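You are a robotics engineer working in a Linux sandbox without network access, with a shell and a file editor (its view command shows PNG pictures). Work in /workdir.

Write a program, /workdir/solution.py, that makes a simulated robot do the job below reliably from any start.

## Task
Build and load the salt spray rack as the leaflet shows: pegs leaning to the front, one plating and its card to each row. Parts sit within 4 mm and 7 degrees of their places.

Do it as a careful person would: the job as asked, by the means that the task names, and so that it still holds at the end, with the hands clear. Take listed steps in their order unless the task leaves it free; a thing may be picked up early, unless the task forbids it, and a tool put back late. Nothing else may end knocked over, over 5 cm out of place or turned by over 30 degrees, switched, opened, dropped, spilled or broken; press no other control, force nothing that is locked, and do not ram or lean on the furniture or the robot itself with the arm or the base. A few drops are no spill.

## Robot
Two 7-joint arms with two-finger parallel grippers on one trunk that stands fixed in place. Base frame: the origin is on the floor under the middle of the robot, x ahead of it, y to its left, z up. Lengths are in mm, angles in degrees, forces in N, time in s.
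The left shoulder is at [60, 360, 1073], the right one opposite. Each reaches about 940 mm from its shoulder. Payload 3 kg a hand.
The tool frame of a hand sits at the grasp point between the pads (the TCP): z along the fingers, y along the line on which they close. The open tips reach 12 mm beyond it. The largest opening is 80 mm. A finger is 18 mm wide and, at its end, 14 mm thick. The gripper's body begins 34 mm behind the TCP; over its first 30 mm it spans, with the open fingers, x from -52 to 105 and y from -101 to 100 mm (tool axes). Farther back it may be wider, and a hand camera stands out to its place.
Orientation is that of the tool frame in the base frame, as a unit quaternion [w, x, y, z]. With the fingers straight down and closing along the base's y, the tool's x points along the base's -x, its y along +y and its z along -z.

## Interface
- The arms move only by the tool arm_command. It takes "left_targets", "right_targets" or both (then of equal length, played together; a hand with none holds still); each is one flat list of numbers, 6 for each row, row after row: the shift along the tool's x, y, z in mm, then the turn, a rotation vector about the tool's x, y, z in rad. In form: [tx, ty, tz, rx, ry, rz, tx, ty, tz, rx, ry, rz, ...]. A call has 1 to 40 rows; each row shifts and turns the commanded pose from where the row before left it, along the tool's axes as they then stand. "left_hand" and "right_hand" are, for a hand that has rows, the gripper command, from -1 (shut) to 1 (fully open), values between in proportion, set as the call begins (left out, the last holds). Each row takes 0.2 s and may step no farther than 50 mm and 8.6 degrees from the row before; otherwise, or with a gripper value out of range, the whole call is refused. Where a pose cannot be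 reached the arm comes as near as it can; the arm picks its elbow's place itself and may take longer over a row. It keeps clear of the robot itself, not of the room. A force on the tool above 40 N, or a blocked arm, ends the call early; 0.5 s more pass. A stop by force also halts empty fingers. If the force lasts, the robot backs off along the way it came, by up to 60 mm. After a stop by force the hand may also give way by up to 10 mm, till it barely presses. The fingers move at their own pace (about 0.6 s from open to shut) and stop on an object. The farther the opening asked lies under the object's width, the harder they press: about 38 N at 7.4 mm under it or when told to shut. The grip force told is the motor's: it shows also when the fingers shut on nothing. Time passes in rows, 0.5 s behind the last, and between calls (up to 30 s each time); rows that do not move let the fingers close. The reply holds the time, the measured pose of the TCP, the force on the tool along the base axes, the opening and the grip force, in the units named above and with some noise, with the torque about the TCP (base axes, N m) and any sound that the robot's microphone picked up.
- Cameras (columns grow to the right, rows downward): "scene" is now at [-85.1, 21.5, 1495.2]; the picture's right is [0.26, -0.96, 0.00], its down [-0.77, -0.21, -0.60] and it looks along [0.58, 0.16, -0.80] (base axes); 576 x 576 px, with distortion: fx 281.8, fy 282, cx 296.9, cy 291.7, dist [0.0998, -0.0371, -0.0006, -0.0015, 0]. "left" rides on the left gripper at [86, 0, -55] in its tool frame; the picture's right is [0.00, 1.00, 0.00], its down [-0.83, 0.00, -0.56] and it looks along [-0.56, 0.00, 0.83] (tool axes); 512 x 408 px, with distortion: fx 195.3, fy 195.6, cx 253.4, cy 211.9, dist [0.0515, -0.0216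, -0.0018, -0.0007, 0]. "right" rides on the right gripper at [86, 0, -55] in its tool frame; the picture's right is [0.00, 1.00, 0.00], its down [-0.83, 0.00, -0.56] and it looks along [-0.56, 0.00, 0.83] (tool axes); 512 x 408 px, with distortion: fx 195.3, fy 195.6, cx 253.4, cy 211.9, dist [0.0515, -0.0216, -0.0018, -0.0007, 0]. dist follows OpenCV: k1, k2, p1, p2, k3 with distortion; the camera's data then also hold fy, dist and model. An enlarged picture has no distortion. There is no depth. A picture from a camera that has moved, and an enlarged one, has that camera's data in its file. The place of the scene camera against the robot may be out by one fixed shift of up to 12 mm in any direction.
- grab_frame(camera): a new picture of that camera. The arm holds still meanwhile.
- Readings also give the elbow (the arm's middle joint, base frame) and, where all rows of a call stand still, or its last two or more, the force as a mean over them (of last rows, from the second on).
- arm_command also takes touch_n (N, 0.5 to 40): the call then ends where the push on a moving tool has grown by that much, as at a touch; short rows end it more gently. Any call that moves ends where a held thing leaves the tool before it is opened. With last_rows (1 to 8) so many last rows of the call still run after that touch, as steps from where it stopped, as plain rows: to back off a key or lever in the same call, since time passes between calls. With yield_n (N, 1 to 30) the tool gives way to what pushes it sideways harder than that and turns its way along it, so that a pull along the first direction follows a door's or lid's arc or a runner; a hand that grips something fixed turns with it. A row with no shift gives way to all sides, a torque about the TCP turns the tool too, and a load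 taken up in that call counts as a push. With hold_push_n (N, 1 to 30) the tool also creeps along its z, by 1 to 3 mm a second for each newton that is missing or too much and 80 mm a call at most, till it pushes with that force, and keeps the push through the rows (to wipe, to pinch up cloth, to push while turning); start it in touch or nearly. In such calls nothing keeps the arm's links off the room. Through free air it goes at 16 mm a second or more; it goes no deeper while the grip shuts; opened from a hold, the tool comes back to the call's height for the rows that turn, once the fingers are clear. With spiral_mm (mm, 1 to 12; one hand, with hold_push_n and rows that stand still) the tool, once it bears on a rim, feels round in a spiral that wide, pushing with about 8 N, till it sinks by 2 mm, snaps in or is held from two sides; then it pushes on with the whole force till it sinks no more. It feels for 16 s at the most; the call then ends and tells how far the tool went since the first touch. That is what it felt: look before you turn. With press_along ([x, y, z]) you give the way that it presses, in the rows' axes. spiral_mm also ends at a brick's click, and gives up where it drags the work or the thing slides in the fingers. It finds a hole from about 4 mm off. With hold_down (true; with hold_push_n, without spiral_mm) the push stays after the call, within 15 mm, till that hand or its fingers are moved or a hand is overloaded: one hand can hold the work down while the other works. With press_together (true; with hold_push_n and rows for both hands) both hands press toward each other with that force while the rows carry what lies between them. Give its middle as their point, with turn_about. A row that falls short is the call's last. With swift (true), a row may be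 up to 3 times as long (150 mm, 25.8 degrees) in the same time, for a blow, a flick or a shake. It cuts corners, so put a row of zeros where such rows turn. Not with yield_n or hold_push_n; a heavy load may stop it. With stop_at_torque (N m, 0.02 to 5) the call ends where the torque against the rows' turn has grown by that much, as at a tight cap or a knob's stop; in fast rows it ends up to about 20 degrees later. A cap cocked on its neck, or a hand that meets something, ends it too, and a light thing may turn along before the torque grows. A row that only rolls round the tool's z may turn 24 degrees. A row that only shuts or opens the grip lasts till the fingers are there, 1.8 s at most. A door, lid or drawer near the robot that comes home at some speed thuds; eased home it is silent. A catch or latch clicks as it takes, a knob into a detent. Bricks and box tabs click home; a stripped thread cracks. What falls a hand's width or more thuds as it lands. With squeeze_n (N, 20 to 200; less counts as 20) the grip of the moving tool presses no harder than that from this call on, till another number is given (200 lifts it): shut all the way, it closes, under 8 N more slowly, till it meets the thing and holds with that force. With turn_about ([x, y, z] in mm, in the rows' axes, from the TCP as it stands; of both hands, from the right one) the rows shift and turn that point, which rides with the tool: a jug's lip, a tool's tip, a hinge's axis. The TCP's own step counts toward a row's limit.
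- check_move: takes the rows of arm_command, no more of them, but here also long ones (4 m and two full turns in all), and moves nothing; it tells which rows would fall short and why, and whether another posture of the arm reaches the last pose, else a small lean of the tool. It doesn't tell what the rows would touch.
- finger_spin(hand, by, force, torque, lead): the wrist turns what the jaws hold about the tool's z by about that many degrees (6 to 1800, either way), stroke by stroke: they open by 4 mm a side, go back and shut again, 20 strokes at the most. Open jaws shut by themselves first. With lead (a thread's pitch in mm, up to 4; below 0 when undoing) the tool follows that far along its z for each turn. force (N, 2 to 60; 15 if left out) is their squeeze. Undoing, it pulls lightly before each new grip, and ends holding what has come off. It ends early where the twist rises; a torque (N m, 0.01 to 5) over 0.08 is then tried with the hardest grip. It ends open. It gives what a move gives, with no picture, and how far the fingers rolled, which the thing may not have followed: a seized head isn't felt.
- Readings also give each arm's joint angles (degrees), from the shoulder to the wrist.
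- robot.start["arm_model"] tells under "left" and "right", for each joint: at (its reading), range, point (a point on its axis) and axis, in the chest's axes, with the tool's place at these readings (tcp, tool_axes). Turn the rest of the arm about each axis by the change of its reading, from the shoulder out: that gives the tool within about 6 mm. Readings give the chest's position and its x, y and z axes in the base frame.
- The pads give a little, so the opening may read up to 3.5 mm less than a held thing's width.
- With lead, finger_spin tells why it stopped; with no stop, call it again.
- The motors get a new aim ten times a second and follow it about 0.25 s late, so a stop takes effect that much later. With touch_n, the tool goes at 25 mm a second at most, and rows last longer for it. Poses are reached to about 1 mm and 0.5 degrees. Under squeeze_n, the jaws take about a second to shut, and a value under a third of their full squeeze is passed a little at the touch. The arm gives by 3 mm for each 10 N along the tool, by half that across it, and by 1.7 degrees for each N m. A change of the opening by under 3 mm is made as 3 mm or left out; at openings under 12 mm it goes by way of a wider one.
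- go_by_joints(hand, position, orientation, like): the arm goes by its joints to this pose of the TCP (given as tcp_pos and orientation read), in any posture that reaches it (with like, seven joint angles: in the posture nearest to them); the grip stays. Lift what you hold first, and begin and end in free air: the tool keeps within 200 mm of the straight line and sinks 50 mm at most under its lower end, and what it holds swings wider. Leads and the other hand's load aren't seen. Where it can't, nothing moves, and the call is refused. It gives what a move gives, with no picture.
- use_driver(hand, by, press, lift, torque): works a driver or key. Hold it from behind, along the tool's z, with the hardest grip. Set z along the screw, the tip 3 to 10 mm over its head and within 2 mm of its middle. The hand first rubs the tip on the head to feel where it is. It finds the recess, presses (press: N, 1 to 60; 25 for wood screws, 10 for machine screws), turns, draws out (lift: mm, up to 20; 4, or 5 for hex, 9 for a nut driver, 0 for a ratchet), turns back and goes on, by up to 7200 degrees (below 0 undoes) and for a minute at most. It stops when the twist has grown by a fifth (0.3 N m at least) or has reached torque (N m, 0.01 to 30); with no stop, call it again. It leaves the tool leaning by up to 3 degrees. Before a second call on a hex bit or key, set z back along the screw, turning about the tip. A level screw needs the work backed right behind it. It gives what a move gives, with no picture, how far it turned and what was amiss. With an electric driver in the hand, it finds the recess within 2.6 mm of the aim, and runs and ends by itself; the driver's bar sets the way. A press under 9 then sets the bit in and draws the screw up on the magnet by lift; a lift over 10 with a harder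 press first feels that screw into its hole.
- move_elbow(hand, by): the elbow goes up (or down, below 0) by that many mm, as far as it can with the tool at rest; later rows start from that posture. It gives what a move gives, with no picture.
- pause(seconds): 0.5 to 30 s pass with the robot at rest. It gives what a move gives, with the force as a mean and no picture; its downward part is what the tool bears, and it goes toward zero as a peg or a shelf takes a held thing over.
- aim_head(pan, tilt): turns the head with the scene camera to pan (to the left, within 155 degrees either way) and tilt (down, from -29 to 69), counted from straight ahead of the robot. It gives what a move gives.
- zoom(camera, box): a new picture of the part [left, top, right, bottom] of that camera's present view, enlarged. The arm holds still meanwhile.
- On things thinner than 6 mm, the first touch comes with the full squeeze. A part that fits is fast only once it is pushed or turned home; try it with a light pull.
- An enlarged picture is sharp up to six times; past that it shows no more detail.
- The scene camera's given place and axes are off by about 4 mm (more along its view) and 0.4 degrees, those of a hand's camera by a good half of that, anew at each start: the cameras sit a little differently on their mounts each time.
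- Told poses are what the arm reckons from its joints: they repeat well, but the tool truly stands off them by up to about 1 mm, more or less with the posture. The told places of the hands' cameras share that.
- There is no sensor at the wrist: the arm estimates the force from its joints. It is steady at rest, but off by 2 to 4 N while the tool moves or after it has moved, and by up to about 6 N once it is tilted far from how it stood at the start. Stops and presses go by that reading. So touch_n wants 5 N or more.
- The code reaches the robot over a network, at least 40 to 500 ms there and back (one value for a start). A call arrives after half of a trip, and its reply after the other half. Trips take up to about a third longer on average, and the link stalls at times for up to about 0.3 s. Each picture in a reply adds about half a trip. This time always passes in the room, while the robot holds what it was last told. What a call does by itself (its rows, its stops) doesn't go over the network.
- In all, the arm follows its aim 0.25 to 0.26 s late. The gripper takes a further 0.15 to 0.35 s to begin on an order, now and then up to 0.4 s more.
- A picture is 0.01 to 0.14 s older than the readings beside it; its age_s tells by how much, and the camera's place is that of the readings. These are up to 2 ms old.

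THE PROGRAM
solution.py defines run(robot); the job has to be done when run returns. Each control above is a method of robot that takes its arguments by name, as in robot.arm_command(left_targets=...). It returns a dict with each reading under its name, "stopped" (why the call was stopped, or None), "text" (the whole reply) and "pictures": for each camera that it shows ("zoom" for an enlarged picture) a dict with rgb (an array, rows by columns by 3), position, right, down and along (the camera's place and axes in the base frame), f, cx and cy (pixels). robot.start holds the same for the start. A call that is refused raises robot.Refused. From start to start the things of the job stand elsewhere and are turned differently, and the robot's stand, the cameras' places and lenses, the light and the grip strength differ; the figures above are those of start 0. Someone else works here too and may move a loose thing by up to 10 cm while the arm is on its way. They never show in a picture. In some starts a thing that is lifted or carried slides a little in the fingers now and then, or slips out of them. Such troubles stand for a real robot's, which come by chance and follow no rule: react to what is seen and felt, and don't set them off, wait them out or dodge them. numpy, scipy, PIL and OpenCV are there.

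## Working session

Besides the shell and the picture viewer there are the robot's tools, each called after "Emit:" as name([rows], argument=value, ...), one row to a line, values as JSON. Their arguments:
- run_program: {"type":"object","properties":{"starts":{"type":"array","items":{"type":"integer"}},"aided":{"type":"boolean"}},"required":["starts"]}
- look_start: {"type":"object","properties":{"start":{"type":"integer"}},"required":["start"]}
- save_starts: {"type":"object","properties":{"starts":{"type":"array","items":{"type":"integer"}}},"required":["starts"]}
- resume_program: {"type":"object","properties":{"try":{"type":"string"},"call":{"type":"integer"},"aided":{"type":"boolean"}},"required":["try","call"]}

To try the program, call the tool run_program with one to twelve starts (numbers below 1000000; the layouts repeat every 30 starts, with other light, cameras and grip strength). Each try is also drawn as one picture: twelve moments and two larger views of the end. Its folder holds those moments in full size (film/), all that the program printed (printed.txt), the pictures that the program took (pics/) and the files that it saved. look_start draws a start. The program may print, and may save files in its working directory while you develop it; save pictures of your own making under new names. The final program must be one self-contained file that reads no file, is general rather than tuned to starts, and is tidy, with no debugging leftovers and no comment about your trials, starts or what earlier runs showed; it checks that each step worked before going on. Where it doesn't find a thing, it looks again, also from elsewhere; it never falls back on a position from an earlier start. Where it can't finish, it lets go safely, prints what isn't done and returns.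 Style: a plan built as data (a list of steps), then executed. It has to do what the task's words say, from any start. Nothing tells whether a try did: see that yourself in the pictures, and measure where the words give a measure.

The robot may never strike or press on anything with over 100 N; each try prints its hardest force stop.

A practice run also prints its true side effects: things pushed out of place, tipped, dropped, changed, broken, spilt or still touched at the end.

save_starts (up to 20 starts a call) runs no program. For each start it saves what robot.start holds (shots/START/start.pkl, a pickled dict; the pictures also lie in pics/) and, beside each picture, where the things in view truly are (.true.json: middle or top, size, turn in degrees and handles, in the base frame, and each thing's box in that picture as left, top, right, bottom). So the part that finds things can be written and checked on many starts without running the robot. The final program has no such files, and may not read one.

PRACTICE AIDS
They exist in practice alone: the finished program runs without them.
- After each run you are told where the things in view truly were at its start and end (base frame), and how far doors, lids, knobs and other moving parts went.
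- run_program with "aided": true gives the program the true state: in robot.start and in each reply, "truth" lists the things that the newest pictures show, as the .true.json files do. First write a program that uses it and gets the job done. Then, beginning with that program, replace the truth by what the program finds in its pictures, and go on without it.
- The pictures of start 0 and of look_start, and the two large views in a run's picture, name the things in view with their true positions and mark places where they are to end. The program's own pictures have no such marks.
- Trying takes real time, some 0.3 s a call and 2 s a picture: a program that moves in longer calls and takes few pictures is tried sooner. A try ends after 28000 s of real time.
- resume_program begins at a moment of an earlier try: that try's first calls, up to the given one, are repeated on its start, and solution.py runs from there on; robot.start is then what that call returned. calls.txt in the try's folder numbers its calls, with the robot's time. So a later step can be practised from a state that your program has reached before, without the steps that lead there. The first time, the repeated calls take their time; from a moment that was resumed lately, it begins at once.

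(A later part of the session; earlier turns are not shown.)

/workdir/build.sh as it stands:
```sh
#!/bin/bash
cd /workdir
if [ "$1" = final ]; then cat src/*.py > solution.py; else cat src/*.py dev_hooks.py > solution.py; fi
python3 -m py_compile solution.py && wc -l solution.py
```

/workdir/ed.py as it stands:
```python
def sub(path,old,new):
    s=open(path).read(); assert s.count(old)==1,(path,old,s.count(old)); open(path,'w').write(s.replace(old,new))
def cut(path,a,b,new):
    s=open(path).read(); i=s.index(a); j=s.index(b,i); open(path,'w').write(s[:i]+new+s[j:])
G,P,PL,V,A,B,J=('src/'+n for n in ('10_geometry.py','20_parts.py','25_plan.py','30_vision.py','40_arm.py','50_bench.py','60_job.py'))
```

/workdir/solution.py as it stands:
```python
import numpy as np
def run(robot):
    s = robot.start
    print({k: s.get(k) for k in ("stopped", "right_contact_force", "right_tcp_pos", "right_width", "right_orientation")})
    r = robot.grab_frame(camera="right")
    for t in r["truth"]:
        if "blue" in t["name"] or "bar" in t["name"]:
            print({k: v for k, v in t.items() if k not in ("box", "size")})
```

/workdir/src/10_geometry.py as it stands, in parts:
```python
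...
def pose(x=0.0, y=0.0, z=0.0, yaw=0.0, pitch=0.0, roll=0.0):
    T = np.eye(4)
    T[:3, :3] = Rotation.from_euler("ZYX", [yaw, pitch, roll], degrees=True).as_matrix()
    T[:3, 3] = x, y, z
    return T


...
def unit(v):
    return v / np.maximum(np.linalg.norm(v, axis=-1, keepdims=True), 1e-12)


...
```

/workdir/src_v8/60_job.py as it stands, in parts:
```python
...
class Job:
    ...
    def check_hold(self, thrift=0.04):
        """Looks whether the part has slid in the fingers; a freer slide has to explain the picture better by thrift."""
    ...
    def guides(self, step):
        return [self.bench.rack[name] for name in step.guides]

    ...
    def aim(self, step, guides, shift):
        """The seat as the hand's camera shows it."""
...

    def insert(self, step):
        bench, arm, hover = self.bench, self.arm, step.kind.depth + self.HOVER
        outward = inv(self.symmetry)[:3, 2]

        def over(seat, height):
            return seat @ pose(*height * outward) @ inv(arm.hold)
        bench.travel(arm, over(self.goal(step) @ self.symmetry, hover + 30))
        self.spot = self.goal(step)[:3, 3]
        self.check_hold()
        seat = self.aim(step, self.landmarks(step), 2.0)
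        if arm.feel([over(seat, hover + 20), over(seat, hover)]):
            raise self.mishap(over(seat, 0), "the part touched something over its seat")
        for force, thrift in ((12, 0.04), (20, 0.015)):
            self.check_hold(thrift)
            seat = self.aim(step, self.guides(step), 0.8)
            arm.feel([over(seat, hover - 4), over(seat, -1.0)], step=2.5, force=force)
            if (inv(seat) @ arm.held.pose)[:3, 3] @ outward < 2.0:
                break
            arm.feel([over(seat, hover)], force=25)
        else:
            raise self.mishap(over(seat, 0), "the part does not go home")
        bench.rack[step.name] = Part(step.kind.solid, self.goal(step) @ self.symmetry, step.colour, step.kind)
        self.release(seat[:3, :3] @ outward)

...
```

```bash
cd /workdir && sed -n 205,275p src/60_job.py; cat src/40_arm.py
```

```text
        """The small slide of the stand, first in the group, that gives one of its cards the most room; None if it has enough."""
        bench, stand, distance_to_edge = self.bench, group[0], self.bench.level_ground(*self.bench.things())

        def tightness(move):
            takes = [(take.grasp.cost + take.slant, take) for grasp in CARDS.grasps for take in self.reaches(CARDS, grasp, move @ card.pose)]
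            return cheapest(takes, lambda take: self.cramp(take, group), 1)[0][0]

        def is_free(body):
            return all(body.clearance(thing, 3) >= 3 for thing in bench.things(*group)) and distance_to_edge(body.corners[:, :2]).min() > 0
        present = tightness(pose())
        if present < enough:
            return None
        shifts = [(x, y) for x in range(0, -41, -10) for y in range(0, -41, -10) if np.hypot(x, y) < 42]
        places = [pose(x, y) @ home @ pose(yaw=yaw) for x, y in shifts for yaw in (-11, 0, 11, 22)]
        moves = [(np.dot(gap(stand.pose, place), (1 / 30, 1 / 18)), place @ inv(stand.pose)) for place in places if is_free(Body(STAND, place))]
        for cost, move in cheapest(moves, tightness, 1):
            return move if cost < present - 1 else None
        return None


# ---------------------------------------------------------------- the job

class Job:
    APPROACH, LIFT, HOVER, PRESS = 65.0, 35.0, 8.0, 2.5
    ATTEMPTS, ROUNDS = 9, 2
    OFF, TURNED = 3.2, 5.5
    SLIDES = ((0.15, 0.15, 0.15, 0.2, 0.2, 0.2), (0.2, 0.15, 5, 0.2, 1, 0.2), (0.2, 0.3, 5, 3, 4, 4),
              (4, 0.15, 5, 0.2, 6, 0.2), (4, 1, 5, 4, 8, 8))

    def __init__(self, robot):
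        self.bench = Bench(robot)
        self.planner = Planner(self.bench)
        self.arm = self.bench.arms[0]
        self.symmetry = self.stand_home = self.spot = None
        self.least, self.fumbles = 0.7, 0

    @contextlib.contextmanager
    def reporting(self, what):
        """Tells of a setback or a refusal, and goes on after the block."""
        try:
            yield
        except (Setback, self.bench.robot.Refused) as setback:
            print(f"{what}: {setback}")

    def goal(self, step):
        return self.bench.rack[step.guides[0]].pose @ step.seat

    def mishap(self, tool, what):
        self.planner.mishaps.append(tool)
        return Setback(what)

    # -- taking

    def sight(self, part, tool, shift, least, share):
        """Corrects a loose part's pose by a close look on the way to a pose of the tool, unless other things hide it."""
        view = self.arm.look(padded([part], 2 * shift + 4))
        is_hidden = view.shows(apply(part.pose @ pose(z=1), part.solid.points), self.bench.things(part)).mean() < 0.2 and part.solid.size < 100
        if not is_hidden and not self.bench.confirm(part, view, shift, least - 0.1 * part.askew, share):
            self.bench.loose.remove(part)
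            raise self.mishap(tool, "the part does not show where it was seen")

    def seize(self, arm, take):
        """Closes the fingers on a loose part; returns its pose in the tool's frame."""
        self.arm, part, grasp = arm, take.part, take.grasp
        part.pose, self.spot = take.place, part.centre
        self.bench.travel(arm, take.raised(self.APPROACH))
        arm.grip(grasp.gape)
        self.sight(part, take.tool, 3.0, self.least, 0.25)
        take = Reach(part.pose, grasp)
        if arm.feel([take.raised(self.APPROACH - 15), take.tool]) and gap(arm.pose, take.tool)[0] > 3 + grasp.slack:
            raise self.mishap(take.tool, "the hand touched something on its way down")


# ---------------------------------------------------------------- the robot

class Setback(Exception):
    """Something did not go as planned; the step is taken up again."""


def camera_pose(picture):
    return pose_of(*(picture[key] for key in ("position", "right", "down", "along")))


class Camera:
    """Takes enlarged pictures, which have no distortion; until the base is found, the first picture's mean counts as its grey."""

    def __init__(self, robot, name):
        self.robot, self.name, self.data = robot, name, robot.start["pictures"][name]
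        self.white = self.data["rgb"].mean((0, 1))

    def view(self, own_pose, points, screens=()):
        """A view that takes in all the points, as far as the camera's field allows."""
        data = self.data
        local = apply(inv(own_pose), points)
        rays = local[:, :2] / np.maximum(local[:, 2:], 0.4 * np.linalg.norm(local, axis=1, keepdims=True))
        r2 = np.minimum((rays ** 2).sum(1, keepdims=True), 2)
        size = np.array(data["rgb"].shape[1::-1], float)
        pixels = [data["cx"], data["cy"]] + data["f"] * rays * (1 + data["dist"][0] * r2 + data["dist"][1] * r2 ** 2)
        low, high = np.clip(pixels.min(0), 0, size), np.clip(pixels.max(0), 0, size)
        half = size / 2 * np.clip(((high - low) / size).max(), 1 / 5, 1)
        middle = np.clip((low + high) / 2, half, size - half)
        reply = self.robot.zoom(camera=self.name, box=[float(v) for v in (*(middle - half), *(middle + half))])
        return View(reply["pictures"]["zoom"], own_pose, self.white, screens)


class Arm:
    """One arm with its gripper, its camera and the part that it holds."""
    OPEN = 80.0
    PLAIN = np.array([-50.0, -22.0, 0.0, 133.0, 0.0, 69.0, -10.0])

    def __init__(self, robot, side):
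        self.robot, self.side, self.reading = robot, side, robot.start
        self.sign = 1 if side == "left" else -1
        self.shoulder = np.array([60.0, 360.0 * self.sign, 1073.0])
        self.parking = pose(330, 700 * self.sign, 1130, 40 * self.sign) @ DOWN
        self.camera = Camera(robot, side)
        self.mount = inv(self.pose) @ camera_pose(self.camera.data)
        self.part = self.grasp = self.hold = None
        self.is_stuck = False

    @property
    def pose(self):
        w, x, y, z = self.reading[self.side + "_orientation"]
        T = pose(*self.reading[self.side + "_tcp_pos"])
        T[:3, :3] = Rotation.from_quat([x, y, z, w]).as_matrix()
        return T

    @property
    def opening(self):
        return float(self.reading[self.side + "_width"])

    @property
    def held(self):
        return Body(self.part.solid, self.pose @ self.hold, self.part.colour)

    def bodies(self, tool, opening=None):
        """The hand at that pose, and what it holds."""
        hand = Body(hand_solid(round(self.opening if opening is None else opening)), tool)
        return [hand, Body(self.part.solid, tool @ self.hold)] if self.part else [hand]

    def spin_and_tilt(self, tool):
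        """The tool's turn about the vertical, counted within the wrist's range, and its tilt from straight down."""
        axis = np.cross([0, 0, -1], tool[:3, 2])
        slant = unit(axis) * np.radians(tilt(tool))
        spin = heading(twist(np.r_[0, 0, 0, -slant]) @ tool @ DOWN)
        return spin - 360 * round((spin - self.easiest_spin(tool)) / 360), slant

    def easiest_spin(self, tool):
        x, y, _ = apply(tool, (0, 0, -207)) - self.shoulder
        return np.degrees(np.arctan2(y, x)) - 45 * self.sign

    def strain(self, tool):
        """A cost that is 0 well inside the arm's range and about 20 at its limits."""
        flange, along = apply(tool, (0, 0, -207)) - self.shoulder, tool[:3, 2]
        wrist = flange - 88 * unit(flange - (flange @ along) * along)
        stretch = np.linalg.norm(wrist)
        forearm = 12 + np.degrees(np.arccos(min(1, (stretch ** 2 + 393 ** 2 - 327 ** 2) / (2 * 393 * stretch))))
        bent_back = forearm - angle_between(wrist, along)
        twisted = abs(self.spin_and_tilt(tool)[0] - self.easiest_spin(tool))
        return 20 * (max(0, (stretch - 630) / 80) ** 3 + max(0, (290 - stretch) / 120) ** 2
                     + max(0, (bent_back - 10) / 25) ** 2 + max(0, (twisted - 110) / 50) ** 2)

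    def between(self, start, end, step=40.0, turn=8.0):
        """Poses along a straight line from just after start to end, turning the way that the wrist can."""
        (spin0, tilt0), (spin1, tilt1) = self.spin_and_tilt(start), self.spin_and_tilt(end)
        if gap(start, end)[1] < 12:
            spin1 -= 360 * round((spin1 - spin0) / 360)
        angle = np.hypot(spin1 - spin0, np.degrees(np.linalg.norm(tilt1 - tilt0))) * 1.1
        count = int(max(gap(start, end)[0] / step, angle / turn)) + 1
        first, last = np.r_[start[:3, 3], tilt0, spin0], np.r_[end[:3, 3], tilt1, spin1]
        return [twist(v[:6]) @ pose(yaw=v[6]) @ DOWN for v in np.linspace(first, last, count + 1)[1:]]

    def through(self, stations, **steps):
        return [T for a, b in zip([self.pose, *stations], stations) for T in self.between(a, b, **steps)]

    def rows(self, start, poses):
        return {self.side + "_targets": [float(v) for a, b in zip([start, *poses], poses) for v in untwist(inv(a) @ b)]}

    def can_reach(self, stations):
        reply = self.robot.check_move(**self.rows(self.pose, self.through(stations, step=300, turn=45)))
        return not any("would fall short" in key for key in reply)

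    def follow(self, poses, opening=None, **options):
        """Moves through the poses; tells whether something stopped the arm on the way."""
        if opening is not None:
            options[self.side + "_hand"] = float(np.clip(opening / 40 - 1, -1, 1))
        start = self.pose
        for first in range(0, len(poses), 40):
            chunk = poses[first:first + 40]
            self.reading = self.robot.arm_command(**self.rows(start, chunk), **options)
            if self.part and ("left the tool" in (self.reading["stopped"] or "") or self.opening < self.grasp.width - 0.75 * self.grasp.pinch):
                self.part = None
                raise Setback("the part slipped out of the fingers")
            if self.reading["stopped"]:
                return True
            start = chunk[-1]
        return False

    def go(self, stations):
        """A move through free air that comes to rest at each station."""
        for _ in range(2):
            if self.follow([T for a, b in zip([self.pose, *stations], stations) for T in (*self.between(a, b), b)]):
                raise Setback(self.reading["stopped"])
            if max(gap(self.pose, stations[-1])) < 4:
                return
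            stations = stations[-1:]
        self.is_stuck = True
        raise Setback(f"the {self.side} arm fell short")

    def raise_elbow(self):
        """Rows let the elbow wander sideways; this brings it back over the line from the shoulder to the wrist."""
        sideways = unit(np.cross([0, 0, 1], apply(self.pose, (0, 0, -207)) - self.shoulder))
        if abs((self.reading[self.side + "_elbow"] - self.shoulder) @ sideways) > 60:
            self.reading = self.robot.move_elbow(hand=self.side, by=250)

    @property
    def is_wound_up(self):
        return self.is_stuck or np.abs(self.reading[self.side + "_joint angles"])[[0, 2, 4]].max() > 100

    def tool_at(self, angles):
        model, T = self.robot.start["arm_model"][self.side], pose(*self.robot.start["chest position"])
        for point, axis, turn in zip(np.array(model["point"]), np.array(model["axis"]), np.radians(angles - model["at"])):
            T = T @ pose(*point) @ twist(np.r_[0, 0, 0, turn * axis]) @ pose(*-point)
        return T @ pose_of(model["tcp"], *model["tool_axes"])

    def swing(self, tool, angles):
        """Goes by the joints to a pose, in a posture like that one; tells whether it got there."""
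        x, y, z, w = Rotation.from_matrix(tool[:3, :3]).as_quat().tolist()
        with contextlib.suppress(self.robot.Refused):
            self.reading = self.robot.go_by_joints(hand=self.side, position=tool[:3, 3].tolist(), orientation=[w, x, y, z], like=angles.tolist())
            return not self.reading["stopped"]
        return False

    def unwind(self):
        """Goes to the parking place in a plain posture; as long as there is no direct way, in stages with the arm drawn in."""
        self.is_stuck = False
        self.follow(self.through([self.clear_of_bench]))
        present = np.array(self.reading[self.side + "_joint angles"])
        stages = np.linspace(present, self.PLAIN, 7)
        stages[:, 1], stages[:, 3] = -35 * np.cos(np.radians(stages[:, 2])), 132
        for angles in [(present + stages[0]) / 2, *stages]:
            if self.swing(self.parking, self.PLAIN):
                return
            self.swing(self.tool_at(angles), angles)
        raise Setback(f"the {self.side} arm has no way to its parking place")

    @property
    def clear_of_bench(self):
        x, y, z = self.pose[:3, 3]
        return pose(min(x, 390), y, max(z, 1110), self.spin_and_tilt(self.pose)[0]) @ DOWN

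    def feel(self, stations, step=5.0, force=10.0):
        """A slow move that ends at a touch; tells whether there was one."""
        return self.follow(self.through(stations, step=step, turn=2.5), touch_n=force)

    def grip(self, opening):
        if abs(self.opening - opening) > 1.5:
            self.follow([self.pose], opening)

    def look(self, points):
        return self.camera.view(self.pose @ self.mount, points, [Body(hand_solid(round(self.opening), False), self.pose)])

    def calibrate(self):
        """Finds where the camera truly sits from the edges of the hand's own pads."""
        self.follow([self.pose], PadEdges.opening)
        view = self.camera.view(self.mount, box((-12, 12), (-32, 32), (-10, 14)))
        result = fit([Body(PadEdges(), np.eye(4))], [view], self.mount, (2.5, 2.5, 2.5, 0.05, 0.05, 0.3))
        if result.support > 0.7:
            self.mount = inv(result.move) @ self.mount
        return result.support > 0.7
```

```bash
cd /workdir && cat src/20_parts.py src/25_plan.py; cat runs/049*start140/printed.txt | head -60; ls runs | tail -30
```

```text
# ---------------------------------------------------------------- the things, each with its origin under its middle

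BENCH = 750.0
SLOT_X, SLOT_FLOOR = 105.0, 10.0
STEPS = {"front": (-50.0, 40.0), "middle": (0.0, 60.0), "back": (50.0, 80.0)}
NOTCH_DEPTH = 12.0
PEGS = [pose(x, 0, 16, roll=15) for x in (-76, -38, 0, 38)]
CARD_SLOT = pose(77, 0, 21)


def end_solid():
    pieces = []
    for y, top in STEPS.values():
        pieces.append(box((-9, 9), (y - 25, y + 25), (0, top - NOTCH_DEPTH)))
        for s in (-1, 1):
            pieces.append(np.r_[box((-9, 9), (y + s * 25, y + s * 7.4), (0, top - 1.5)),
                                box((-9, 9), (y + s * 25, y + s * 8.9), (top,))])
    return Solid(pieces, step=2.5)


def bar_solid():
    tenons = box((-118, 118), (-7, 7), (0.5, 12))
    beam = np.r_[box((-94.5, 94.5), (-12,), (0, 12.8)), box((-94.5, 94.5), (12,), (0, 19.2))]
    holder = box((60.7, 93.3), (-8, 8), (5, 34))
    peg = np.r_[ring(3.5, -2), ring(3.5, 17), ring(2, 20)]
    return Solid([tenons, beam, holder, *(apply(T, peg) for T in PEGS)],
                 pocket(CARD_SLOT[0, 3], 0, 24.6, 4.6, CARD_SLOT[2, 3], 34, 1.0), step=2.5)


def nut_solid():
    body = np.r_[ring(9.8, 1, 6), ring(9.8, 29, 6), ring(8.45, 0, 24), ring(8.45, 30, 24)]
    bore = [np.r_[ring(4.5, -1), ring(4.5, 31)], np.r_[ring(4.5, 29.2), ring(5.25, 30.01)], np.r_[ring(4.5, 0.8), ring(5.25, -0.01)]]
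    return Solid([body], bore, step=1.5)


@functools.cache
def hand_solid(opening, with_camera=True):
    """The gripper in its tool frame, with the wrist behind it."""
    pieces = [np.r_[box((-18, 18), (-95, 95), (-34,)), box((-22, 22), (-100, 100), (-43,)), box((-31, 31), (-102, 102), (-100,))],
              box((-52, -28), (-18, 18), (-80, -40)), np.r_[ring(50, -100, 12), ring(58, -330, 12)]]
    for s in (-1, 1):
        def finger(inner, outer, half_width, z):
            return box((-half_width, half_width), (s * (opening / 2 + inner), s * (opening / 2 + outer)), z)
        pieces += [finger(0, 14, 9, (-6.5, 12)), np.r_[finger(8, 14.5, 9, (-6.5,)), finger(16, 26, 10.5, (-22,))],
                   finger(10, 26, 10.5, (-34, -22))]
    if with_camera:
        pieces += [apply(pose(92.5, 0, -64.5, pitch=-34), box((-12, 12), (-14, 14), (-11, 11))),
                   np.r_[box((30,), (-6, 6), (-98, -86)), box((85,), (-6, 6), (-74, -62))]]
    return Solid(pieces, step=6.0)


@functools.cache
def swept_hand(opening, slant):
    """The room that the hand takes on the last stretch of a way that runs at that angle to its fingers."""
    way = apply(pose(pitch=slant), (0, 0, -38))
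    return Solid([np.r_[piece, piece + way] for piece in hand_solid(opening).pieces], step=7.0)


BASE = Solid([box((-130, 130), (-90, 90), (0, 22))],
             [cut for s in (-1, 1) for cut in pocket(s * SLOT_X, 0, 18.8, 150.8, SLOT_FLOOR, 22, 1.5)], step=4.0)
END, BAR, NUT = end_solid(), bar_solid(), nut_solid()
CARD = Solid([box((-12, 12), (-2, 2), (0, 40))], step=1.5)
STAND = Solid([box((-75, 75), (-17.7, 17.7), (0, 15.7))], [box((x - 13, x + 13), (-3, 3), (5, 16)) for x in (-50, 0, 50)])
TRAY = Solid([np.r_[rounded(236, 180, 20, 0), rounded(236, 180, 20, 13)]],
             [np.r_[rounded(204, 148, 6, 3), rounded(284, 228, 46, 58)]], step=6.0)
LEAFLET = Solid([np.r_[box((-212, 212), (0, 125), (0,)), box((-212, 212), (83,), (289,))]], step=6.0)
WALL = Solid([box((10, 300), (-1500, 1500), (0, 2000))], step=500)
TOP = Solid([box((100, 1500), (-1500, 1500), (-60, 0))], step=500)
SHOULDER = Solid([np.r_[ring(120, -350, 10), ring(120, 130, 10)]], step=60)


class PadEdges:
    """The sharp edges of the finger pads as the hand's own camera sees them, at one opening."""
    opening = 24.0

    def __init__(self):
        lines = np.array([[(8.5, 1, 9.6), (8.5, 9, 9.6)], [(8.5, 9.46, 9.6), (8.5, 9.46, -5.9)],
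                          [(8.5, 8.1, -5.9), (-8.55, 8.1, -5.8)], [(-8.55, 8, -5.8), (-8.55, 0.5, -5.8)],
                          [(-8.55, -0.13, -5.8), (-3.5, -0.13, -5.8)]]) + [0, self.opening / 2, 0]
        lines = np.r_[lines, lines * [1, -1, 1]]
        self.points = np.vstack([np.linspace(a, b, 20)[2:-2] for a, b in lines])
        self.tangents = np.repeat(unit(lines[:, 1] - lines[:, 0]), 16, axis=0)
        self.shares = np.ones(len(self.points))

    def edges_seen_from(self, eye):
        return np.arange(len(self.points))


# ---------------------------------------------------------------- how parts are handled, and the plan

DOWN = pose(pitch=180)
X, Y, Z = np.eye(3)


@dataclass(eq=False)
class Grasp:
    """A way to hold a part."""
    pose: np.ndarray        # of the tool, in the part's frame
    width: float            # of the part there
    pinch: float = 9.0      # how far under that width the fingers close
    cost: float = 0.0
    slack: float = 0.0      # how far above its pose the ground may stop the hand

    @property
    def gape(self):
        """The opening with which the hand comes and leaves."""
        return round(max(self.width + 7, 14))


def both_ways(angles):
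    return sorted({*angles, *(-angle for angle in angles)})


def grasps(point, yaws, pitches, width, **more):
    """Grasps from above on a part that stands, pitched either way round a point."""
    return [Grasp(pose(*point, yaw) @ DOWN @ pose(pitch=pitch), width, **more) for yaw in yaws for pitch in both_ways(pitches)]


def side_grasps(point, ups, closing, pitches, width, depth, slack=4.0, **more):
    """Grasps on a part that lies with one of these axes up; the fingertips reach that deep under the point."""
    found = []
    for up, sign, pitch in itertools.product(ups, (1, -1), both_ways(pitches)):
        frame, slant = pose_of(point, sign * np.cross(closing, up), sign * closing, up), np.radians(abs(pitch))
        back = 12 + (9 * np.sin(slant) - depth) / np.cos(slant)
        found.append(Grasp(frame @ DOWN @ pose(pitch=pitch) @ pose(z=-back), width, slack=slack, **more))
    return found


def flat_pinches(height, closing, pitches, width, cost):
    """Grasps by the edges on a card that lies flat, with the fingertips right down on the ground."""
    return side_grasps((0, 0, height), (Y,), closing, pitches, width, 2.8, slack=3.0, pinch=5.0, cost=cost)


def from_top_end(grasps):
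    return [grasp for grasp in grasps if tilt(grasp.pose) < 90]


@functools.cache
def fingertip_touches():
    """Ways to hold the end of one finger just over the origin, with the hand narrow or wide open."""
    found = []
    for pitch, roll, width, side in itertools.product(both_ways((0, 15, 30, 45)), both_ways((0, 8, 16)), (7, 73), (1, -1)):
        turn, inner = DOWN @ pose(pitch=pitch, roll=roll), (width + 7) / 2
        tip = apply(turn, box((-9, 9), (side * inner, side * (inner + 14)), (12,)))
        tool = pose(*Z - tip[tip[:, 2] < tip[:, 2].min() + 0.5].mean(0)) @ turn
        if Body(hand_solid(width + 7), tool).corners[:, 2].min() > -15:
            found += [Grasp(pose(yaw=yaw) @ tool, width, cost=width / 40) for yaw in range(0, 360, 15)]
    return found


def blinds_camera(grasp):
    """Whether a bar that is held so lies close in front of the hand's camera."""
    x, _, z = apply(grasp.pose, (86, 0, -55))
    return abs(x) < 118 and z < 60


@dataclass(eq=False)
class Kind:
    """A sort of part."""
    solid: Solid
    grasps: list            # fit for putting it in
    rough_grasps: list      # fit only for moving it about
    symmetries: list        # turns that leave it the same
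    rests: list             # its ways to lie, first as it is laid out
    yaws: tuple             # the headings that differ when it is laid out
    depth: float            # how deep it goes home
    lean: float = 0.0       # how far it may lean as it is stood on the bench
    wobble: float = 0.0     # a cost for standing it on the bench
    props: tuple = ()       # its ways to lie against other things
    aliases: tuple = ()     # shifts after which many of its edges still fit a picture


@dataclass(eq=False)
class Part(Body):
    """A part as last seen; one that is askew does not rest flat on the bench."""
    kind: Kind = None
    askew: bool = False


def resting(*heights_and_turns):
    return [pose(z=BENCH + height, pitch=pitch, roll=roll) for height, pitch, roll in heights_and_turns]


ENDS = Kind(
    solid=END,
    grasps=grasps((0, 15, 53), (90, -90), (0, 15), 18) + grasps((0, 33, 70), (90, -90), (0, 15), 18, cost=1)
    + grasps((0, 15, 53), (90, -90), (30,), 18, cost=3) + grasps((0, 33, 70), (90, -90), (30,), 18, cost=3),
    rough_grasps=side_grasps((0, 50, 71), (X, -X), Y, (0, 30, 45), 50, 8)
    + side_grasps((0, 12, 30), (X, -X), Z, (0, 20), 60, 8) + side_grasps((0, -38, 20), (X, -X), Z, (0, 20), 40, 8, cost=2),
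    symmetries=[pose()], rests=resting((0, 0, 0), (9, 90, 0), (9, -90, 0)), yaws=(-180, 180), depth=12)
BARS = Kind(
    solid=BAR,
    grasps=grasps((10, 0, 14), (0, 180), (0,), 24)
    + [grasp for x in (19, -19, -45, -70, -84) for grasp in grasps((x, 0, 16), (0, 180), (0, 15), 24, cost=abs(x) / 15)
       if not blinds_camera(grasp)]
    + grasps((77, 0, 33.5), (90, -90), (0,), 32.6, cost=5),
    rough_grasps=side_grasps((77, 0, 29), (Y, -Y), X, (0, 30, 45), 32.6, 9.5),
    symmetries=[pose()], rests=resting((0, 0, 0), (12, 0, 90), (12, 0, -90)), yaws=(-180, 180), depth=12, lean=20,
    aliases=(pose(24), pose(-24), pose(38), pose(-38)))
NUTS = Kind(
    solid=NUT,
    grasps=grasps((0, 0, 27), (0,), (0, 15, 30), 17, slack=3.0),
    rough_grasps=side_grasps((0, 0, 22), (Y,), X, (0, 30, 45), 19.6, 7.5) + side_grasps((0, 0, 15), (Y,), Z, (0, 20), 30, 7.5, cost=2),
    symmetries=[flip @ pose(yaw=yaw) for flip in (pose(), pose(z=30, pitch=180)) for yaw in range(0, 360, 60)],
    rests=resting((3, 0, 0), (10, 0, 90)), yaws=(0, 60), depth=20, lean=12, props=resting((8, 0, 55)))
CARDS = Kind(
    solid=CARD,
    grasps=grasps((0, 0, 40), (90,), (0, 15, 30, 45), 24, pinch=5.0) + grasps((0, 0, 38), (0,), (0, 15, 30, 45), 4, pinch=4.0, cost=12)
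    + from_top_end(flat_pinches(31, X, (30, 45), 24, cost=3)) + from_top_end(side_grasps((0, 0, 30), (X, -X), Y, (45,), 4, 5, pinch=4.0, cost=12)),
    rough_grasps=flat_pinches(20, X, (0, 15, 30), 24, cost=0) + flat_pinches(20, Z, (0, 15, 30), 40, cost=2)
    + flat_pinches(7, X, (0, 15, 30), 24, cost=2) + flat_pinches(33, X, (0, 15), 24, cost=2),
    symmetries=[pose(), pose(yaw=180)], rests=resting((5, 0, 0), (2, 0, -90)), yaws=(-180, 0), depth=13, wobble=35,
    props=resting((2, 0, -55), (13, 90, 0)))


@dataclass(eq=False)
class Step:
    """Puts a part at its seat in the frame of the first of the rack's parts that guide it."""
    name: str
    kind: Kind
    colour: str
    guides: tuple
    seat: np.ndarray


ROWS = (("back", "black", "green"), ("middle", "gold", "red"), ("front", "silver", "blue"))
PLAN = [
    *(Step(f"{side} end", ENDS, "white", ("base",), pose(x, 0, SLOT_FLOOR)) for side, x in (("right", SLOT_X), ("left", -SLOT_X))),
    *(Step(f"{row} bar", BARS, "white", ("base", "left end", "right end"), pose(0, y, SLOT_FLOOR + top - NOTCH_DEPTH))
      for row, (y, top) in STEPS.items()),
    *(Step(f"{plating} nut {n}", NUTS, plating, (f"{row} bar",), peg) for row, plating, _ in ROWS for n, peg in enumerate(PEGS, 1)),
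    *(Step(f"{colour} card", CARDS, colour, (f"{row} bar",), CARD_SLOT) for row, _, colour in ROWS),
]
right end: 0.3 mm and 0.0 degrees from its place
left end: 0.6 mm and 0.3 degrees from its place
front bar: 0.7 mm and 0.2 degrees from its place
middle bar: 0.6 mm and 0.0 degrees from its place
back bar: 1.7 mm and 0.2 degrees from its place
black nut 1: 1.7 mm and 0.4 degrees from its place
black nut 2: 1.6 mm and 0.7 degrees from its place
black nut 3: 1.4 mm and 0.5 degrees from its place
black nut 4: 1.3 mm and 0.6 degrees from its place
gold nut 1: 1.4 mm and 0.2 degrees from its place
gold nut 2: 0.6 mm and 0.5 degrees from its place
gold nut 3: 1.3 mm and 0.5 degrees from its place
gold nut 4: 0.9 mm and 0.7 degrees from its place
silver nut 1: 0.9 mm and 0.3 degrees from its place
silver nut 2: the part slipped out of the fingers
silver nut 2: 0.8 mm and 0.4 degrees from its place
silver nut 3: 0.5 mm and 0.5 degrees from its place
silver nut 4: 0.3 mm and 0.3 degrees from its place
green card: the part does not go home
green card: the part does not go home
green card: 1.8 mm and 1.9 degrees from its place
red card: 1.6 mm and 1.5 degrees from its place
blue card: the part does not go home
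blue card: the part does not go home
blue card: the part does not go home
blue card: the part does not show where it was seen
blue card: the part slipped out of the fingers
blue card: the fingers did not close on the part
blue card: the fingers did not close on the part
blue card: the part slipped out of the fingers
blue card: the fingers did not close on the part
black nut 1: 0.6 mm and 0.5 degrees from its place
black nut 2: 0.5 mm and 0.3 degrees from its place
black nut 3: 0.6 mm and 0.7 degrees from its place
black nut 4: 0.8 mm and 3.2 degrees from its place
green card: 0.5 mm and 0.9 degrees from its place
silver nut 1: 0.5 mm and 0.1 degrees from its place
silver nut 2: 0.7 mm and 0.4 degrees from its place
silver nut 3: 0.4 mm and 0.3 degrees from its place
silver nut 4: 0.6 mm and 0.4 degrees from its place
gold nut 1: 0.4 mm and 0.3 degrees from its place
gold nut 2: 0.5 mm and 0.4 degrees from its place
gold nut 3: 0.6 mm and 0.2 degrees from its place
gold nut 4: 1.1 mm and 0.1 degrees from its place
red card: 0.8 mm and 0.5 degrees from its place
blue card: no such part is in sight
blue card: the part does not show where it was seen
blue card: the fingers did not close on the part
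blue card: 0.4 mm and 0.3 degrees from its place
black nut 1: 0.6 mm and 0.5 degrees from its place
black nut 2: 0.6 mm and 0.5 degrees from its place
black nut 3: 0.7 mm and 0.8 degrees from its place
black nut 4: 0.6 mm and 3.1 degrees from its place
green card: 0.5 mm and 0.7 degrees from its place
silver nut 1: 0.5 mm and 0.1 degrees from its place
silver nut 2: 0.9 mm and 0.8 degrees from its place
silver nut 3: 0.4 mm and 0.9 degrees from its place
silver nut 4: 0.6 mm and 0.3 degrees from its place
blue card: 0.4 mm and 0.4 degrees from its place
gold nut 1: 0.3 mm and 0.4 degrees from its place
040_start133
040_start134
040_start135
040_start136
040_start137
040_start138
040_start139
041_start132
042_start132
043_start132
044_start132
045_start132
046_start132
047_start132
048_start132
049_start140
049_start141
049_start142
049_start143
049_start144
049_start145
049_start146
049_start147
049_start148
049_start149
049_start150
049_start151
050_start140
050_start143
051_start140
```

```bash
cd /workdir && python3 - <<'EOF'
exec(open('ed.py').read())
sub(J, """    OFF, TURNED = 3.2, 5.5
""", """    OFF, TURNED = 3.2, 5.5
    PUSHES = ((12, 0.04, 0), (20, 0.015, 0), (12, 0.015, 1.3), (12, 0.015, -1.3))
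""")
sub(J, """    def insert(self, step):
        bench, arm, hover""", """    def insert(self, step):
        \"\"\"Pushes the held part home; if it stops short, again more firmly, then a little nearer to the camera and farther from it.\"\"\"
        bench, arm, hover""")
sub(J, """        for force, thrift in ((12, 0.04), (20, 0.015)):
            self.check_hold(thrift)
            seat = self.aim(step, self.guides(step), 0.8)
""", """        for force, thrift, aside in self.PUSHES:
            self.check_hold(thrift)
            seat = self.aim(step, self.guides(step), 0.8)
            seat = pose(*aside * unit(np.cross(seat[:3, :3] @ outward, arm.pose[:3, 1]))) @ seat
""")
EOF
./build.sh && cat dev_hooks.py | head -80; cat lg.sh
```

```text
1976 solution.py


# ======== dev hooks
import time as _t, inspect as _i, json as _j, traceback as _tb
np.set_printoptions(precision=1, suppress=True, linewidth=200)
_T0=_t.time(); _N=[0]; _LOG=[]
def _e(T): return np.r_[T[:3,3],Rotation.from_matrix(T[:3,:3]).as_euler('ZYX',degrees=True)]
def _u(T): v=untwist(T); return np.r_[v[:3],np.degrees(v[3:])]
_NAMES={id(BASE):'base',id(END):'end',id(BAR):'bar',id(NUT):'nut',id(CARD):'card',id(STAND):'stand',id(LEAFLET):'leaflet',id(TRAY):'tray'}
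_f=open('log.txt','w')
def _p(*a): print(*a,file=_f,flush=True)
_print=print
def print(*a,**k):
    if 'from its place' not in str(a[0]) or 'sits' in str(a[0]): _print(*a,**k)
    if 'file' not in k: _print('>>>',*a,file=_f,flush=True)
_fit=fit
def fit(bodies,views,frame,spread,screens=()):
    r=_fit(bodies,views,frame,spread,screens)
    st=[s.function for s in _i.stack(0)[1:4]]
    if 'detect' in st or 'find_base' in st or 'hunt' in st: return r
    _N[0]+=1; v=views[-1]
    _p(f'  fit#{_N[0]}',st[2] if st[0]=='settle' else st[1] if st[0][0]=='<' else st[0],_NAMES.get(id(bodies[0].solid),'pads'),_u(inv(frame)@r.move@frame),f'sup {r.support:.2f} f {v.focal:.0f}')
    im=np.ascontiguousarray(np.clip(v.rgb[...,::-1]*1.2,0,255).astype(np.uint8))
    try:
        for q in v.pixels(Edges(v,[b.moved(r.move) for b in bodies],screens).points): cv2.circle(im,tuple(np.round(q*16).astype(int)),12,(0,0,255),-1,cv2.LINE_AA,4)
    except Exception: pass
    cv2.imwrite(f'f{_N[0]:03d}.jpg',im,[cv2.IMWRITE_JPEG_QUALITY,80])
    return r
_detect=detect
def detect(views,solid,colour,*a,**k):
    t=_t.time(); r=_detect(views,solid,colour,*a,**k)
    _p('  detect',_NAMES.get(id(solid)),colour,len(views),[f'{q:.2f}{_e(b.pose)}' for q,b in r],f'{_t.time()-t:.1f}s'); return r
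_follow=Arm.follow
def follow(self,poses,opening=None,**o):
    try: return _follow(self,poses,opening,**o)
    finally:
        r=self.reading; s=self.side; st=[x.function for x in _i.stack(0)[1:4]]
        _p(f"{r['time']:.0f}s",s[0],'/'.join(st[::-1]),len(poses),self.pose[:3,3],'err',_u(inv(poses[-1])@self.pose),'w',r[s+'_width'],r[s+'_gripper_force'],'F',r[s+'_contact_force'],'q',np.round(r[s+'_joint angles']).astype(int).tolist(),(r['stopped'] or '')[:110],*[f'{k}={r[k]}' for k in r if 'sound' in k or 'hear' in k])
Arm.follow=follow
_cs=View.colour_share
def cs(self,body,colour,screens=()):
    r=_cs(self,body,colour,screens)
    if _i.stack(0)[1].function in('confirm','measure'): _p('  colour',colour,f'{r:.2f}')
    return r
View.colour_share=cs
import pickle as _pk
_TRUTH=[None]
def _dump(o):
    class P(_pk.Pickler):
        def persistent_id(self,x):
            if isinstance(x,(Solid,Kind)):
                for k,v in globals().items():
                    if v is x: return k
        def reducer_override(self,x):
            if isinstance(x,(Solid,Body,View)): return dict,((('_class',type(x).__name__),*((k,v.astype(np.float16) if k=='rgb' else {} if k in('likenesses','heed') else v) for k,v in x.__dict__.items())),)
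            return NotImplemented
    with open(f'h{_N[0]:03d}.pkl','wb') as f: P(f).dump(o)
_hunt=hunt
def hunt(views,area,kind,colour,count,known,sus):
    t=_t.time(); r=_hunt(views,area,kind,colour,count,known,sus); _N[0]+=1
    _p(f'  hunt#{_N[0]}',_NAMES.get(id(kind.solid)),colour,[f'{q:.2f}{"A" if b.askew else ""}{np.r_[b.centre,_e(b.pose)[3:]]}' for q,b in r],f'{_t.time()-t:.1f}s')
    word={'white':'bar' if kind is BARS else 'end'}.get(colour,colour)
    tr=[(x['centre'],x['yaw'],x['tilt']) for x in _TRUTH[0] or [] if word in x['name'] and not any(np.linalg.norm(k.centre-x['centre'])<6 for k in known)]
    if tr: _p('    truth',tr)
    ims=[]
    for v in views:
        im=np.ascontiguousarray(np.clip(v.rgb[...,::-1]*1.2,0,255).astype(np.uint8))
        for q,b in r:
            for u in v.pixels(Edges(v,[b],known).points): cv2.circle(im,tuple(np.round(u*16).astype(int)),9,(0,0,255),-1,cv2.LINE_AA,4)
        ims.append(im)
    cv2.imwrite(f'f{_N[0]:03d}.jpg',np.hstack(ims),[cv2.IMWRITE_JPEG_QUALITY,85]); _dump((views,area,kind,colour,count,known,tr))
    return r
def _timed(cls,name,show):
    old=getattr(cls,name)
    def new(self,*a):
        t=_t.time(); r=old(self,*a); _p('  ',name,show(r) if r is not None else None,f'{_t.time()-t:.1f}s'); return r
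    setattr(cls,name,new)
_R=lambda r:f'{_e(r.tool)} tilt {tilt(r.tool):.0f} w {r.grasp.width:.1f} cramp {r.cramp:.1f}'
_timed(Planner,'to_seat',lambda r:f'{r[0].side} {_R(r[1])} -> {_R(r[2])}'); _timed(Planner,'to_take',lambda r:f'{r[0].side} {_R(r[1])}')
_timed(Planner,'to_nudge',lambda r:f'{r[0].side} {_R(r[1])} by {(r[2].place-r[1].place)[:2,3]}'); _timed(Planner,'to_bench',_R); _timed(Planner,'stand_shift',_e)
#!/bin/bash
# lg.sh run from to : compact log
sed -n "$2,$3p" runs/$1/log.txt | grep -v -E "check_hold|  colour|/grip " | sed -E 's/ q \[[^]]*\]//; s/ err \[[^]]*\]//; s/ F \[[^]]*\]//; s/  +/ /g; s/stopped in row/STOP/; s/; the command.*//' | cut -c1-${4:-170}
```

Emit:
run_program(starts=[140])

```text
start 140: the program ran to its end; ended at 752 s after 482 calls; force stops 0; side effects: none; picture: runs/052_start140/film.png
truly, at the start (base frame, mm): grey rack base middle [537.0, 131.0, 761.0], turned -96.0 degrees; stepped rack end middle [386.0, 178.0, 790.0], turned 1.0 degrees; stepped rack end middle [410.0, 10.0, 790.0], turned 0.0 degrees; peg bar middle [518.0, 314.0, 768.0], turned 5.0 degrees; silver test nut middle [485.0, -127.0, 768.0], turned -88.0 degrees; silver test nut middle [435.0, -128.0, 768.0], turned -88.0 degrees; silver test nut middle [437.0, -224.0, 768.0], turned -88.0 degrees; silver test nut middle [535.0, -125.0, 768.0], turned -88.0 degrees; blue lot card middle [669.0, -291.0, 775.0], turned -96.0 degrees; peg bar middle [531.0, 373.0, 768.0], turned 3.0 degrees; gold test nut middle [537.0, -221.0, 768.0], turned -88.0 degrees; gold test nut middle [487.0, -223.0, 768.0], turned -88.0 degrees; gold test nut middle [586.0, -172.0, 768.0], turned -88.0 degrees; gold test nut middle [536.0, -173.0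, 768.0], turned -88.0 degrees; red lot card middle [679.0, -191.0, 775.0], turned -96.0 degrees; peg bar middle [493.0, 448.0, 768.0], turned -179.0 degrees
truly, at the end (base frame, mm): grey rack base middle [537.0, 131.0, 761.0], turned -96.0 degrees; stepped rack end middle [549.0, 235.0, 800.0], turned -96.0 degrees; stepped rack end middle [527.0, 26.0, 800.0], turned -96.0 degrees; peg bar middle [588.0, 125.0, 846.0], turned -96.0 degrees; silver test nut middle [491.0, 210.0, 818.0], turned -96.0 degrees; silver test nut middle [488.0, 173.0, 818.0], turned -96.0 degrees; silver test nut middle [480.0, 96.0, 819.0], turned -96.0 degrees; silver test nut middle [484.0, 135.0, 819.0], turned -96.0 degrees; blue lot card middle [481.0, 58.0, 829.0], turned -96.0 degrees; peg bar middle [488.0, 135.0, 806.0], turned -96.0 degrees; gold test nut middle [534.0, 129.0, 839.0], turned -96.0 degrees; gold test nut middle [530.0, 92.0, 839.0], turned -96.0 degrees; gold test nut middle [537.0, 167.0, 839.0], turned -96.0 degrees; gold test nut middle [542.0, 205.0, 839.0], turned -96.0 degrees; red lot card middle [530.0, 53.0, 849.0], turned -95.0 degrees; peg bar middle [538.0, 130.0, 826.0], turned -96.0 degrees
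black nut 2: the part slipped out of the fingers
The rack is built and loaded.
real 1422 s
```

```bash
cd /workdir && grep -n -E ">>> .*card" runs/052_start140/log.txt | head; n=$(grep -n ">>> silver nut 4" runs/052_start140/log.txt | head -1 | cut -d: -f1); sed -n "$n,\$p" runs/052_start140/log.txt | grep -E "insert|>>>|to_seat" | sed -E 's/ q \[[^]]*\]//; s/  +/ /g' | cut -c1-230 | head -60
```

```text
640:>>> green card: 1.4 mm and 1.3 degrees from its place
673:>>> red card: 0.6 mm and 0.7 degrees from its place
705:>>> blue card: 0.6 mm and 0.6 degrees from its place
727:>>> green card: 0.7 mm and 0.2 degrees from its place
748:>>> blue card: 0.6 mm and 0.5 degrees from its place
769:>>> red card: 0.6 mm and 0.7 degrees from its place
>>> silver nut 4: 0.4 mm and 0.4 degrees from its place
 to_seat right [ 678. -241.4 794.8 -14.4 -0. 180. ] tilt 0 w 24.0 cramp 1.1 -> [579.2 47.8 889. -6.1 0. 180. ] tilt 0 w 24.0 cramp 5.2 1.6s
654s r insert/travel/go 14 [578.5 48. 940.4] err [-0.8 -0.2 0.8 -0.1 0.1 -0.3] w 23.0 34.5 F [0.7, 0.9, 1.0] 
657s r see_through/insert/feel 6 [578.4 48.3 910.7] err [-0.1 -0.3 0.1 0.2 -0.4 -0. ] w 23.0 34.7 F [-0.7, 1.4, 3.7] 
661s r see_through/insert/feel 10 [578.1 48.5 890.3] err [-0.7 0.2 -1.1 -0.1 0.1 0.2] w 23.0 34.6 F [-0.3, -0.3, 2.4] 
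663s r insert/release/grip 1 [578.1 48.5 890.4] err [ 0. 0. -0.1 0. -0. -0. ] w 30.1 0.1 F [0.5, 0.1, 2.1] 
664s r insert/release/go 3 [578.8 48.7 940.5] err [ 0.7 -0.2 -0.1 0. -0. -0. ] w 30.1 0.2 F [1.0, 0.2, 0.2] 
>>> green card: 1.4 mm and 1.3 degrees from its place
 to_seat right [ 680.3 -190.5 794.9 -8.1 0. -180. ] tilt 0 w 24.0 cramp 3.3 -> [529. 54. 869. -6.1 0. 180. ] tilt 0 w 24.0 cramp 5.2 1.4s
684s r insert/travel/go 14 [527.8 53.6 919.9] err [-0.7 0.6 1.2 -0.2 0.1 -0.2] w 23.0 34.4 F [1.0, 0.7, -0.2] 
688s r see_through/insert/feel 7 [528.8 53.4 891.3] err [ 0.5 -0.2 -0.5 -0.1 -0.1 -0.1] w 23.0 34.7 F [-0.8, 1.0, 1.9] 
692s r see_through/insert/feel 10 [527.8 53.7 870.2] err [-0.7 0. -1.1 -0.1 -0.1 -0.1] w 23.0 34.4 F [-0.3, 0.3, 5.2] 
693s r insert/release/grip 1 [527.6 53.9 869. ] err [-0.3 -0.2 1.2 0. -0. -0. ] w 30.1 0.1 F [0.3, 1.2, 3.0] 
695s r insert/release/go 3 [527.4 54. 919.3] err [-0.2 -0.1 -0.3 0. -0. -0. ] w 30.1 0.1 F [-0.7, -0.4, 0.8] 
>>> red card: 0.6 mm and 0.7 degrees from its place
 to_seat right [ 673.9 -291.7 794.8 -5. -0. 180. ] tilt 0 w 24.0 cramp 0.0 -> [479.1 58.6 849. -5.8 0. 180. ] tilt 0 w 24.0 cramp 5.2 2.4s
712s r insert/travel/go 14 [478.6 58. 900.3] err [-1.1 0.7 0.6 -0.1 -0.1 -0.1] w 23.0 34.1 F [-0.4, 0.4, 1.1] 
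716s r see_through/insert/feel 6 [480.7 58.3 872. ] err [ 1.1 -0.1 -0.7 0.2 0. 0. ] w 23.0 34.2 F [-0.1, 1.0, 3.0] 
720s r see_through/insert/feel 10 [479.6 58.3 849.9] err [-0.4 0.2 -0.7 -0.2 -0.1 -0.3] w 23.0 34.3 F [-2.2, 1.7, 2.1] 
721s r insert/release/grip 1 [480.6 58.4 848.5] err [ 1. -0.2 1.4 -0. 0. 0. ] w 30.1 0.0 F [-1.3, 1.3, 1.4] 
723s r insert/release/go 3 [479.9 58.1 899.2] err [-0.6 0.4 -0.7 -0. 0. 0. ] w 30.1 0.0 F [-0.3, -0.1, -1.5] 
>>> blue card: 0.6 mm and 0.6 degrees from its place
>>> black nut 1: 1.2 mm and 0.4 degrees from its place
>>> black nut 2: 0.9 mm and 0.4 degrees from its place
>>> black nut 3: 0.9 mm and 0.8 degrees from its place
>>> black nut 4: 1.2 mm and 0.2 degrees from its place
>>> green card: 0.7 mm and 0.2 degrees from its place
>>> silver nut 1: 1.0 mm and 1.0 degrees from its place
>>> silver nut 2: 1.1 mm and 1.0 degrees from its place
>>> silver nut 3: 0.8 mm and 0.7 degrees from its place
>>> silver nut 4: 0.8 mm and 0.9 degrees from its place
>>> blue card: 0.6 mm and 0.5 degrees from its place
>>> gold nut 1: 0.3 mm and 0.5 degrees from its place
>>> gold nut 2: 0.5 mm and 0.9 degrees from its place
>>> gold nut 3: 0.8 mm and 1.4 degrees from its place
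>>> gold nut 4: 0.6 mm and 1.2 degrees from its place
>>> red card: 0.6 mm and 0.7 degrees from its place
>>> The rack is built and loaded.
```

```bash
cd /workdir && tail -40 dev_hooks.py | cut -c1-220; cat >> solution.py <<'EOF'

_aim = Job.aim
def _biased(self, step, guides, shift):
    seat = _aim(self, step, guides, shift)
    if step.kind is CARDS:
        return seat @ pose(0, {"green": 1.9, "red": -1.9, "blue": 2.3}[step.colour])
    if step.name in ("gold nut 2", "silver nut 3"):
        d = unit(np.cross(seat[:3, 2], self.arm.pose[:3, 1]))
        return pose(*(2.8 if "gold" in step.name else -2.8) * d) @ seat
    return seat
Job.aim = _biased
EOF
python3 -m py_compile solution.py; uptime; nproc
```

```text
_cheap=cheapest
def cheapest(o,e,c,**k):
    r=_cheap(o,e,c,**k)
    if c>1: _p('   costs',np.array([x[0] for x in r[:5]]))
    return r
def _wrap(name):
    old=getattr(Arm,name)
    def new(self,*a):
        r0=self.reading; old(self,*a); r=self.reading; s=self.side
        if r is not r0: _p(f"{r['time']:.0f}s",s[0],name,self.pose[:3,3],'elbow',r0[s+'_elbow'],r[s+'_elbow'],'q',np.round(r[s+'_joint angles']).astype(int).tolist(),(r['stopped'] or '')[:110])
    setattr(Arm,name,new)
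_wrap('raise_elbow'); _wrap('unwind')
_can=Arm.can_reach
def can(self,stations):
    reply=self.robot.check_move(**self.rows(self.pose,self.through(stations,step=300,turn=45)))
    ok=not any("would fall short" in key for key in reply)
    if not ok: _p('  check_move',self.side,reply['text'][:300].replace('\n',' '))
    return ok
Arm.can_reach=can
_mb=Bench.map_bare_bench
def mb(self,view):
    _mb(self,view); im=np.ascontiguousarray(view.flatten(view.rgb,*self.grid(),BENCH)[...,::-1].astype(np.uint8)); im[self.clutter,2]=200; cv2.imwrite('clutter.png',im[::-1,::-1])
Bench.map_bare_bench=mb
_rf=Bench.refit_fixtures
def rf(self,*a):
    if _t.time()-_T0>2600: raise RuntimeError('dev time limit')
    _rf(self,*a)
Bench.refit_fixtures=rf
_run=run
def run(robot):
    if 'truth' in robot.start:
        z=robot.zoom
        class W:
            def __getattr__(s,k): return getattr(R0,k)
            def zoom(s,**k):
                r=z(**k); _TRUTH[0]=r.get('truth',_TRUTH[0]); return r
        R0=robot; robot=W()
    try: _run(robot)
    except Exception: _p(_tb.format_exc()); _print(_tb.format_exc()[-300:])
    _print('real %.0f s'%(_t.time()-_T0))
 10:15:07 up 14:37,  0 users,  load average: 0.55, 0.20, 0.07
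2
```

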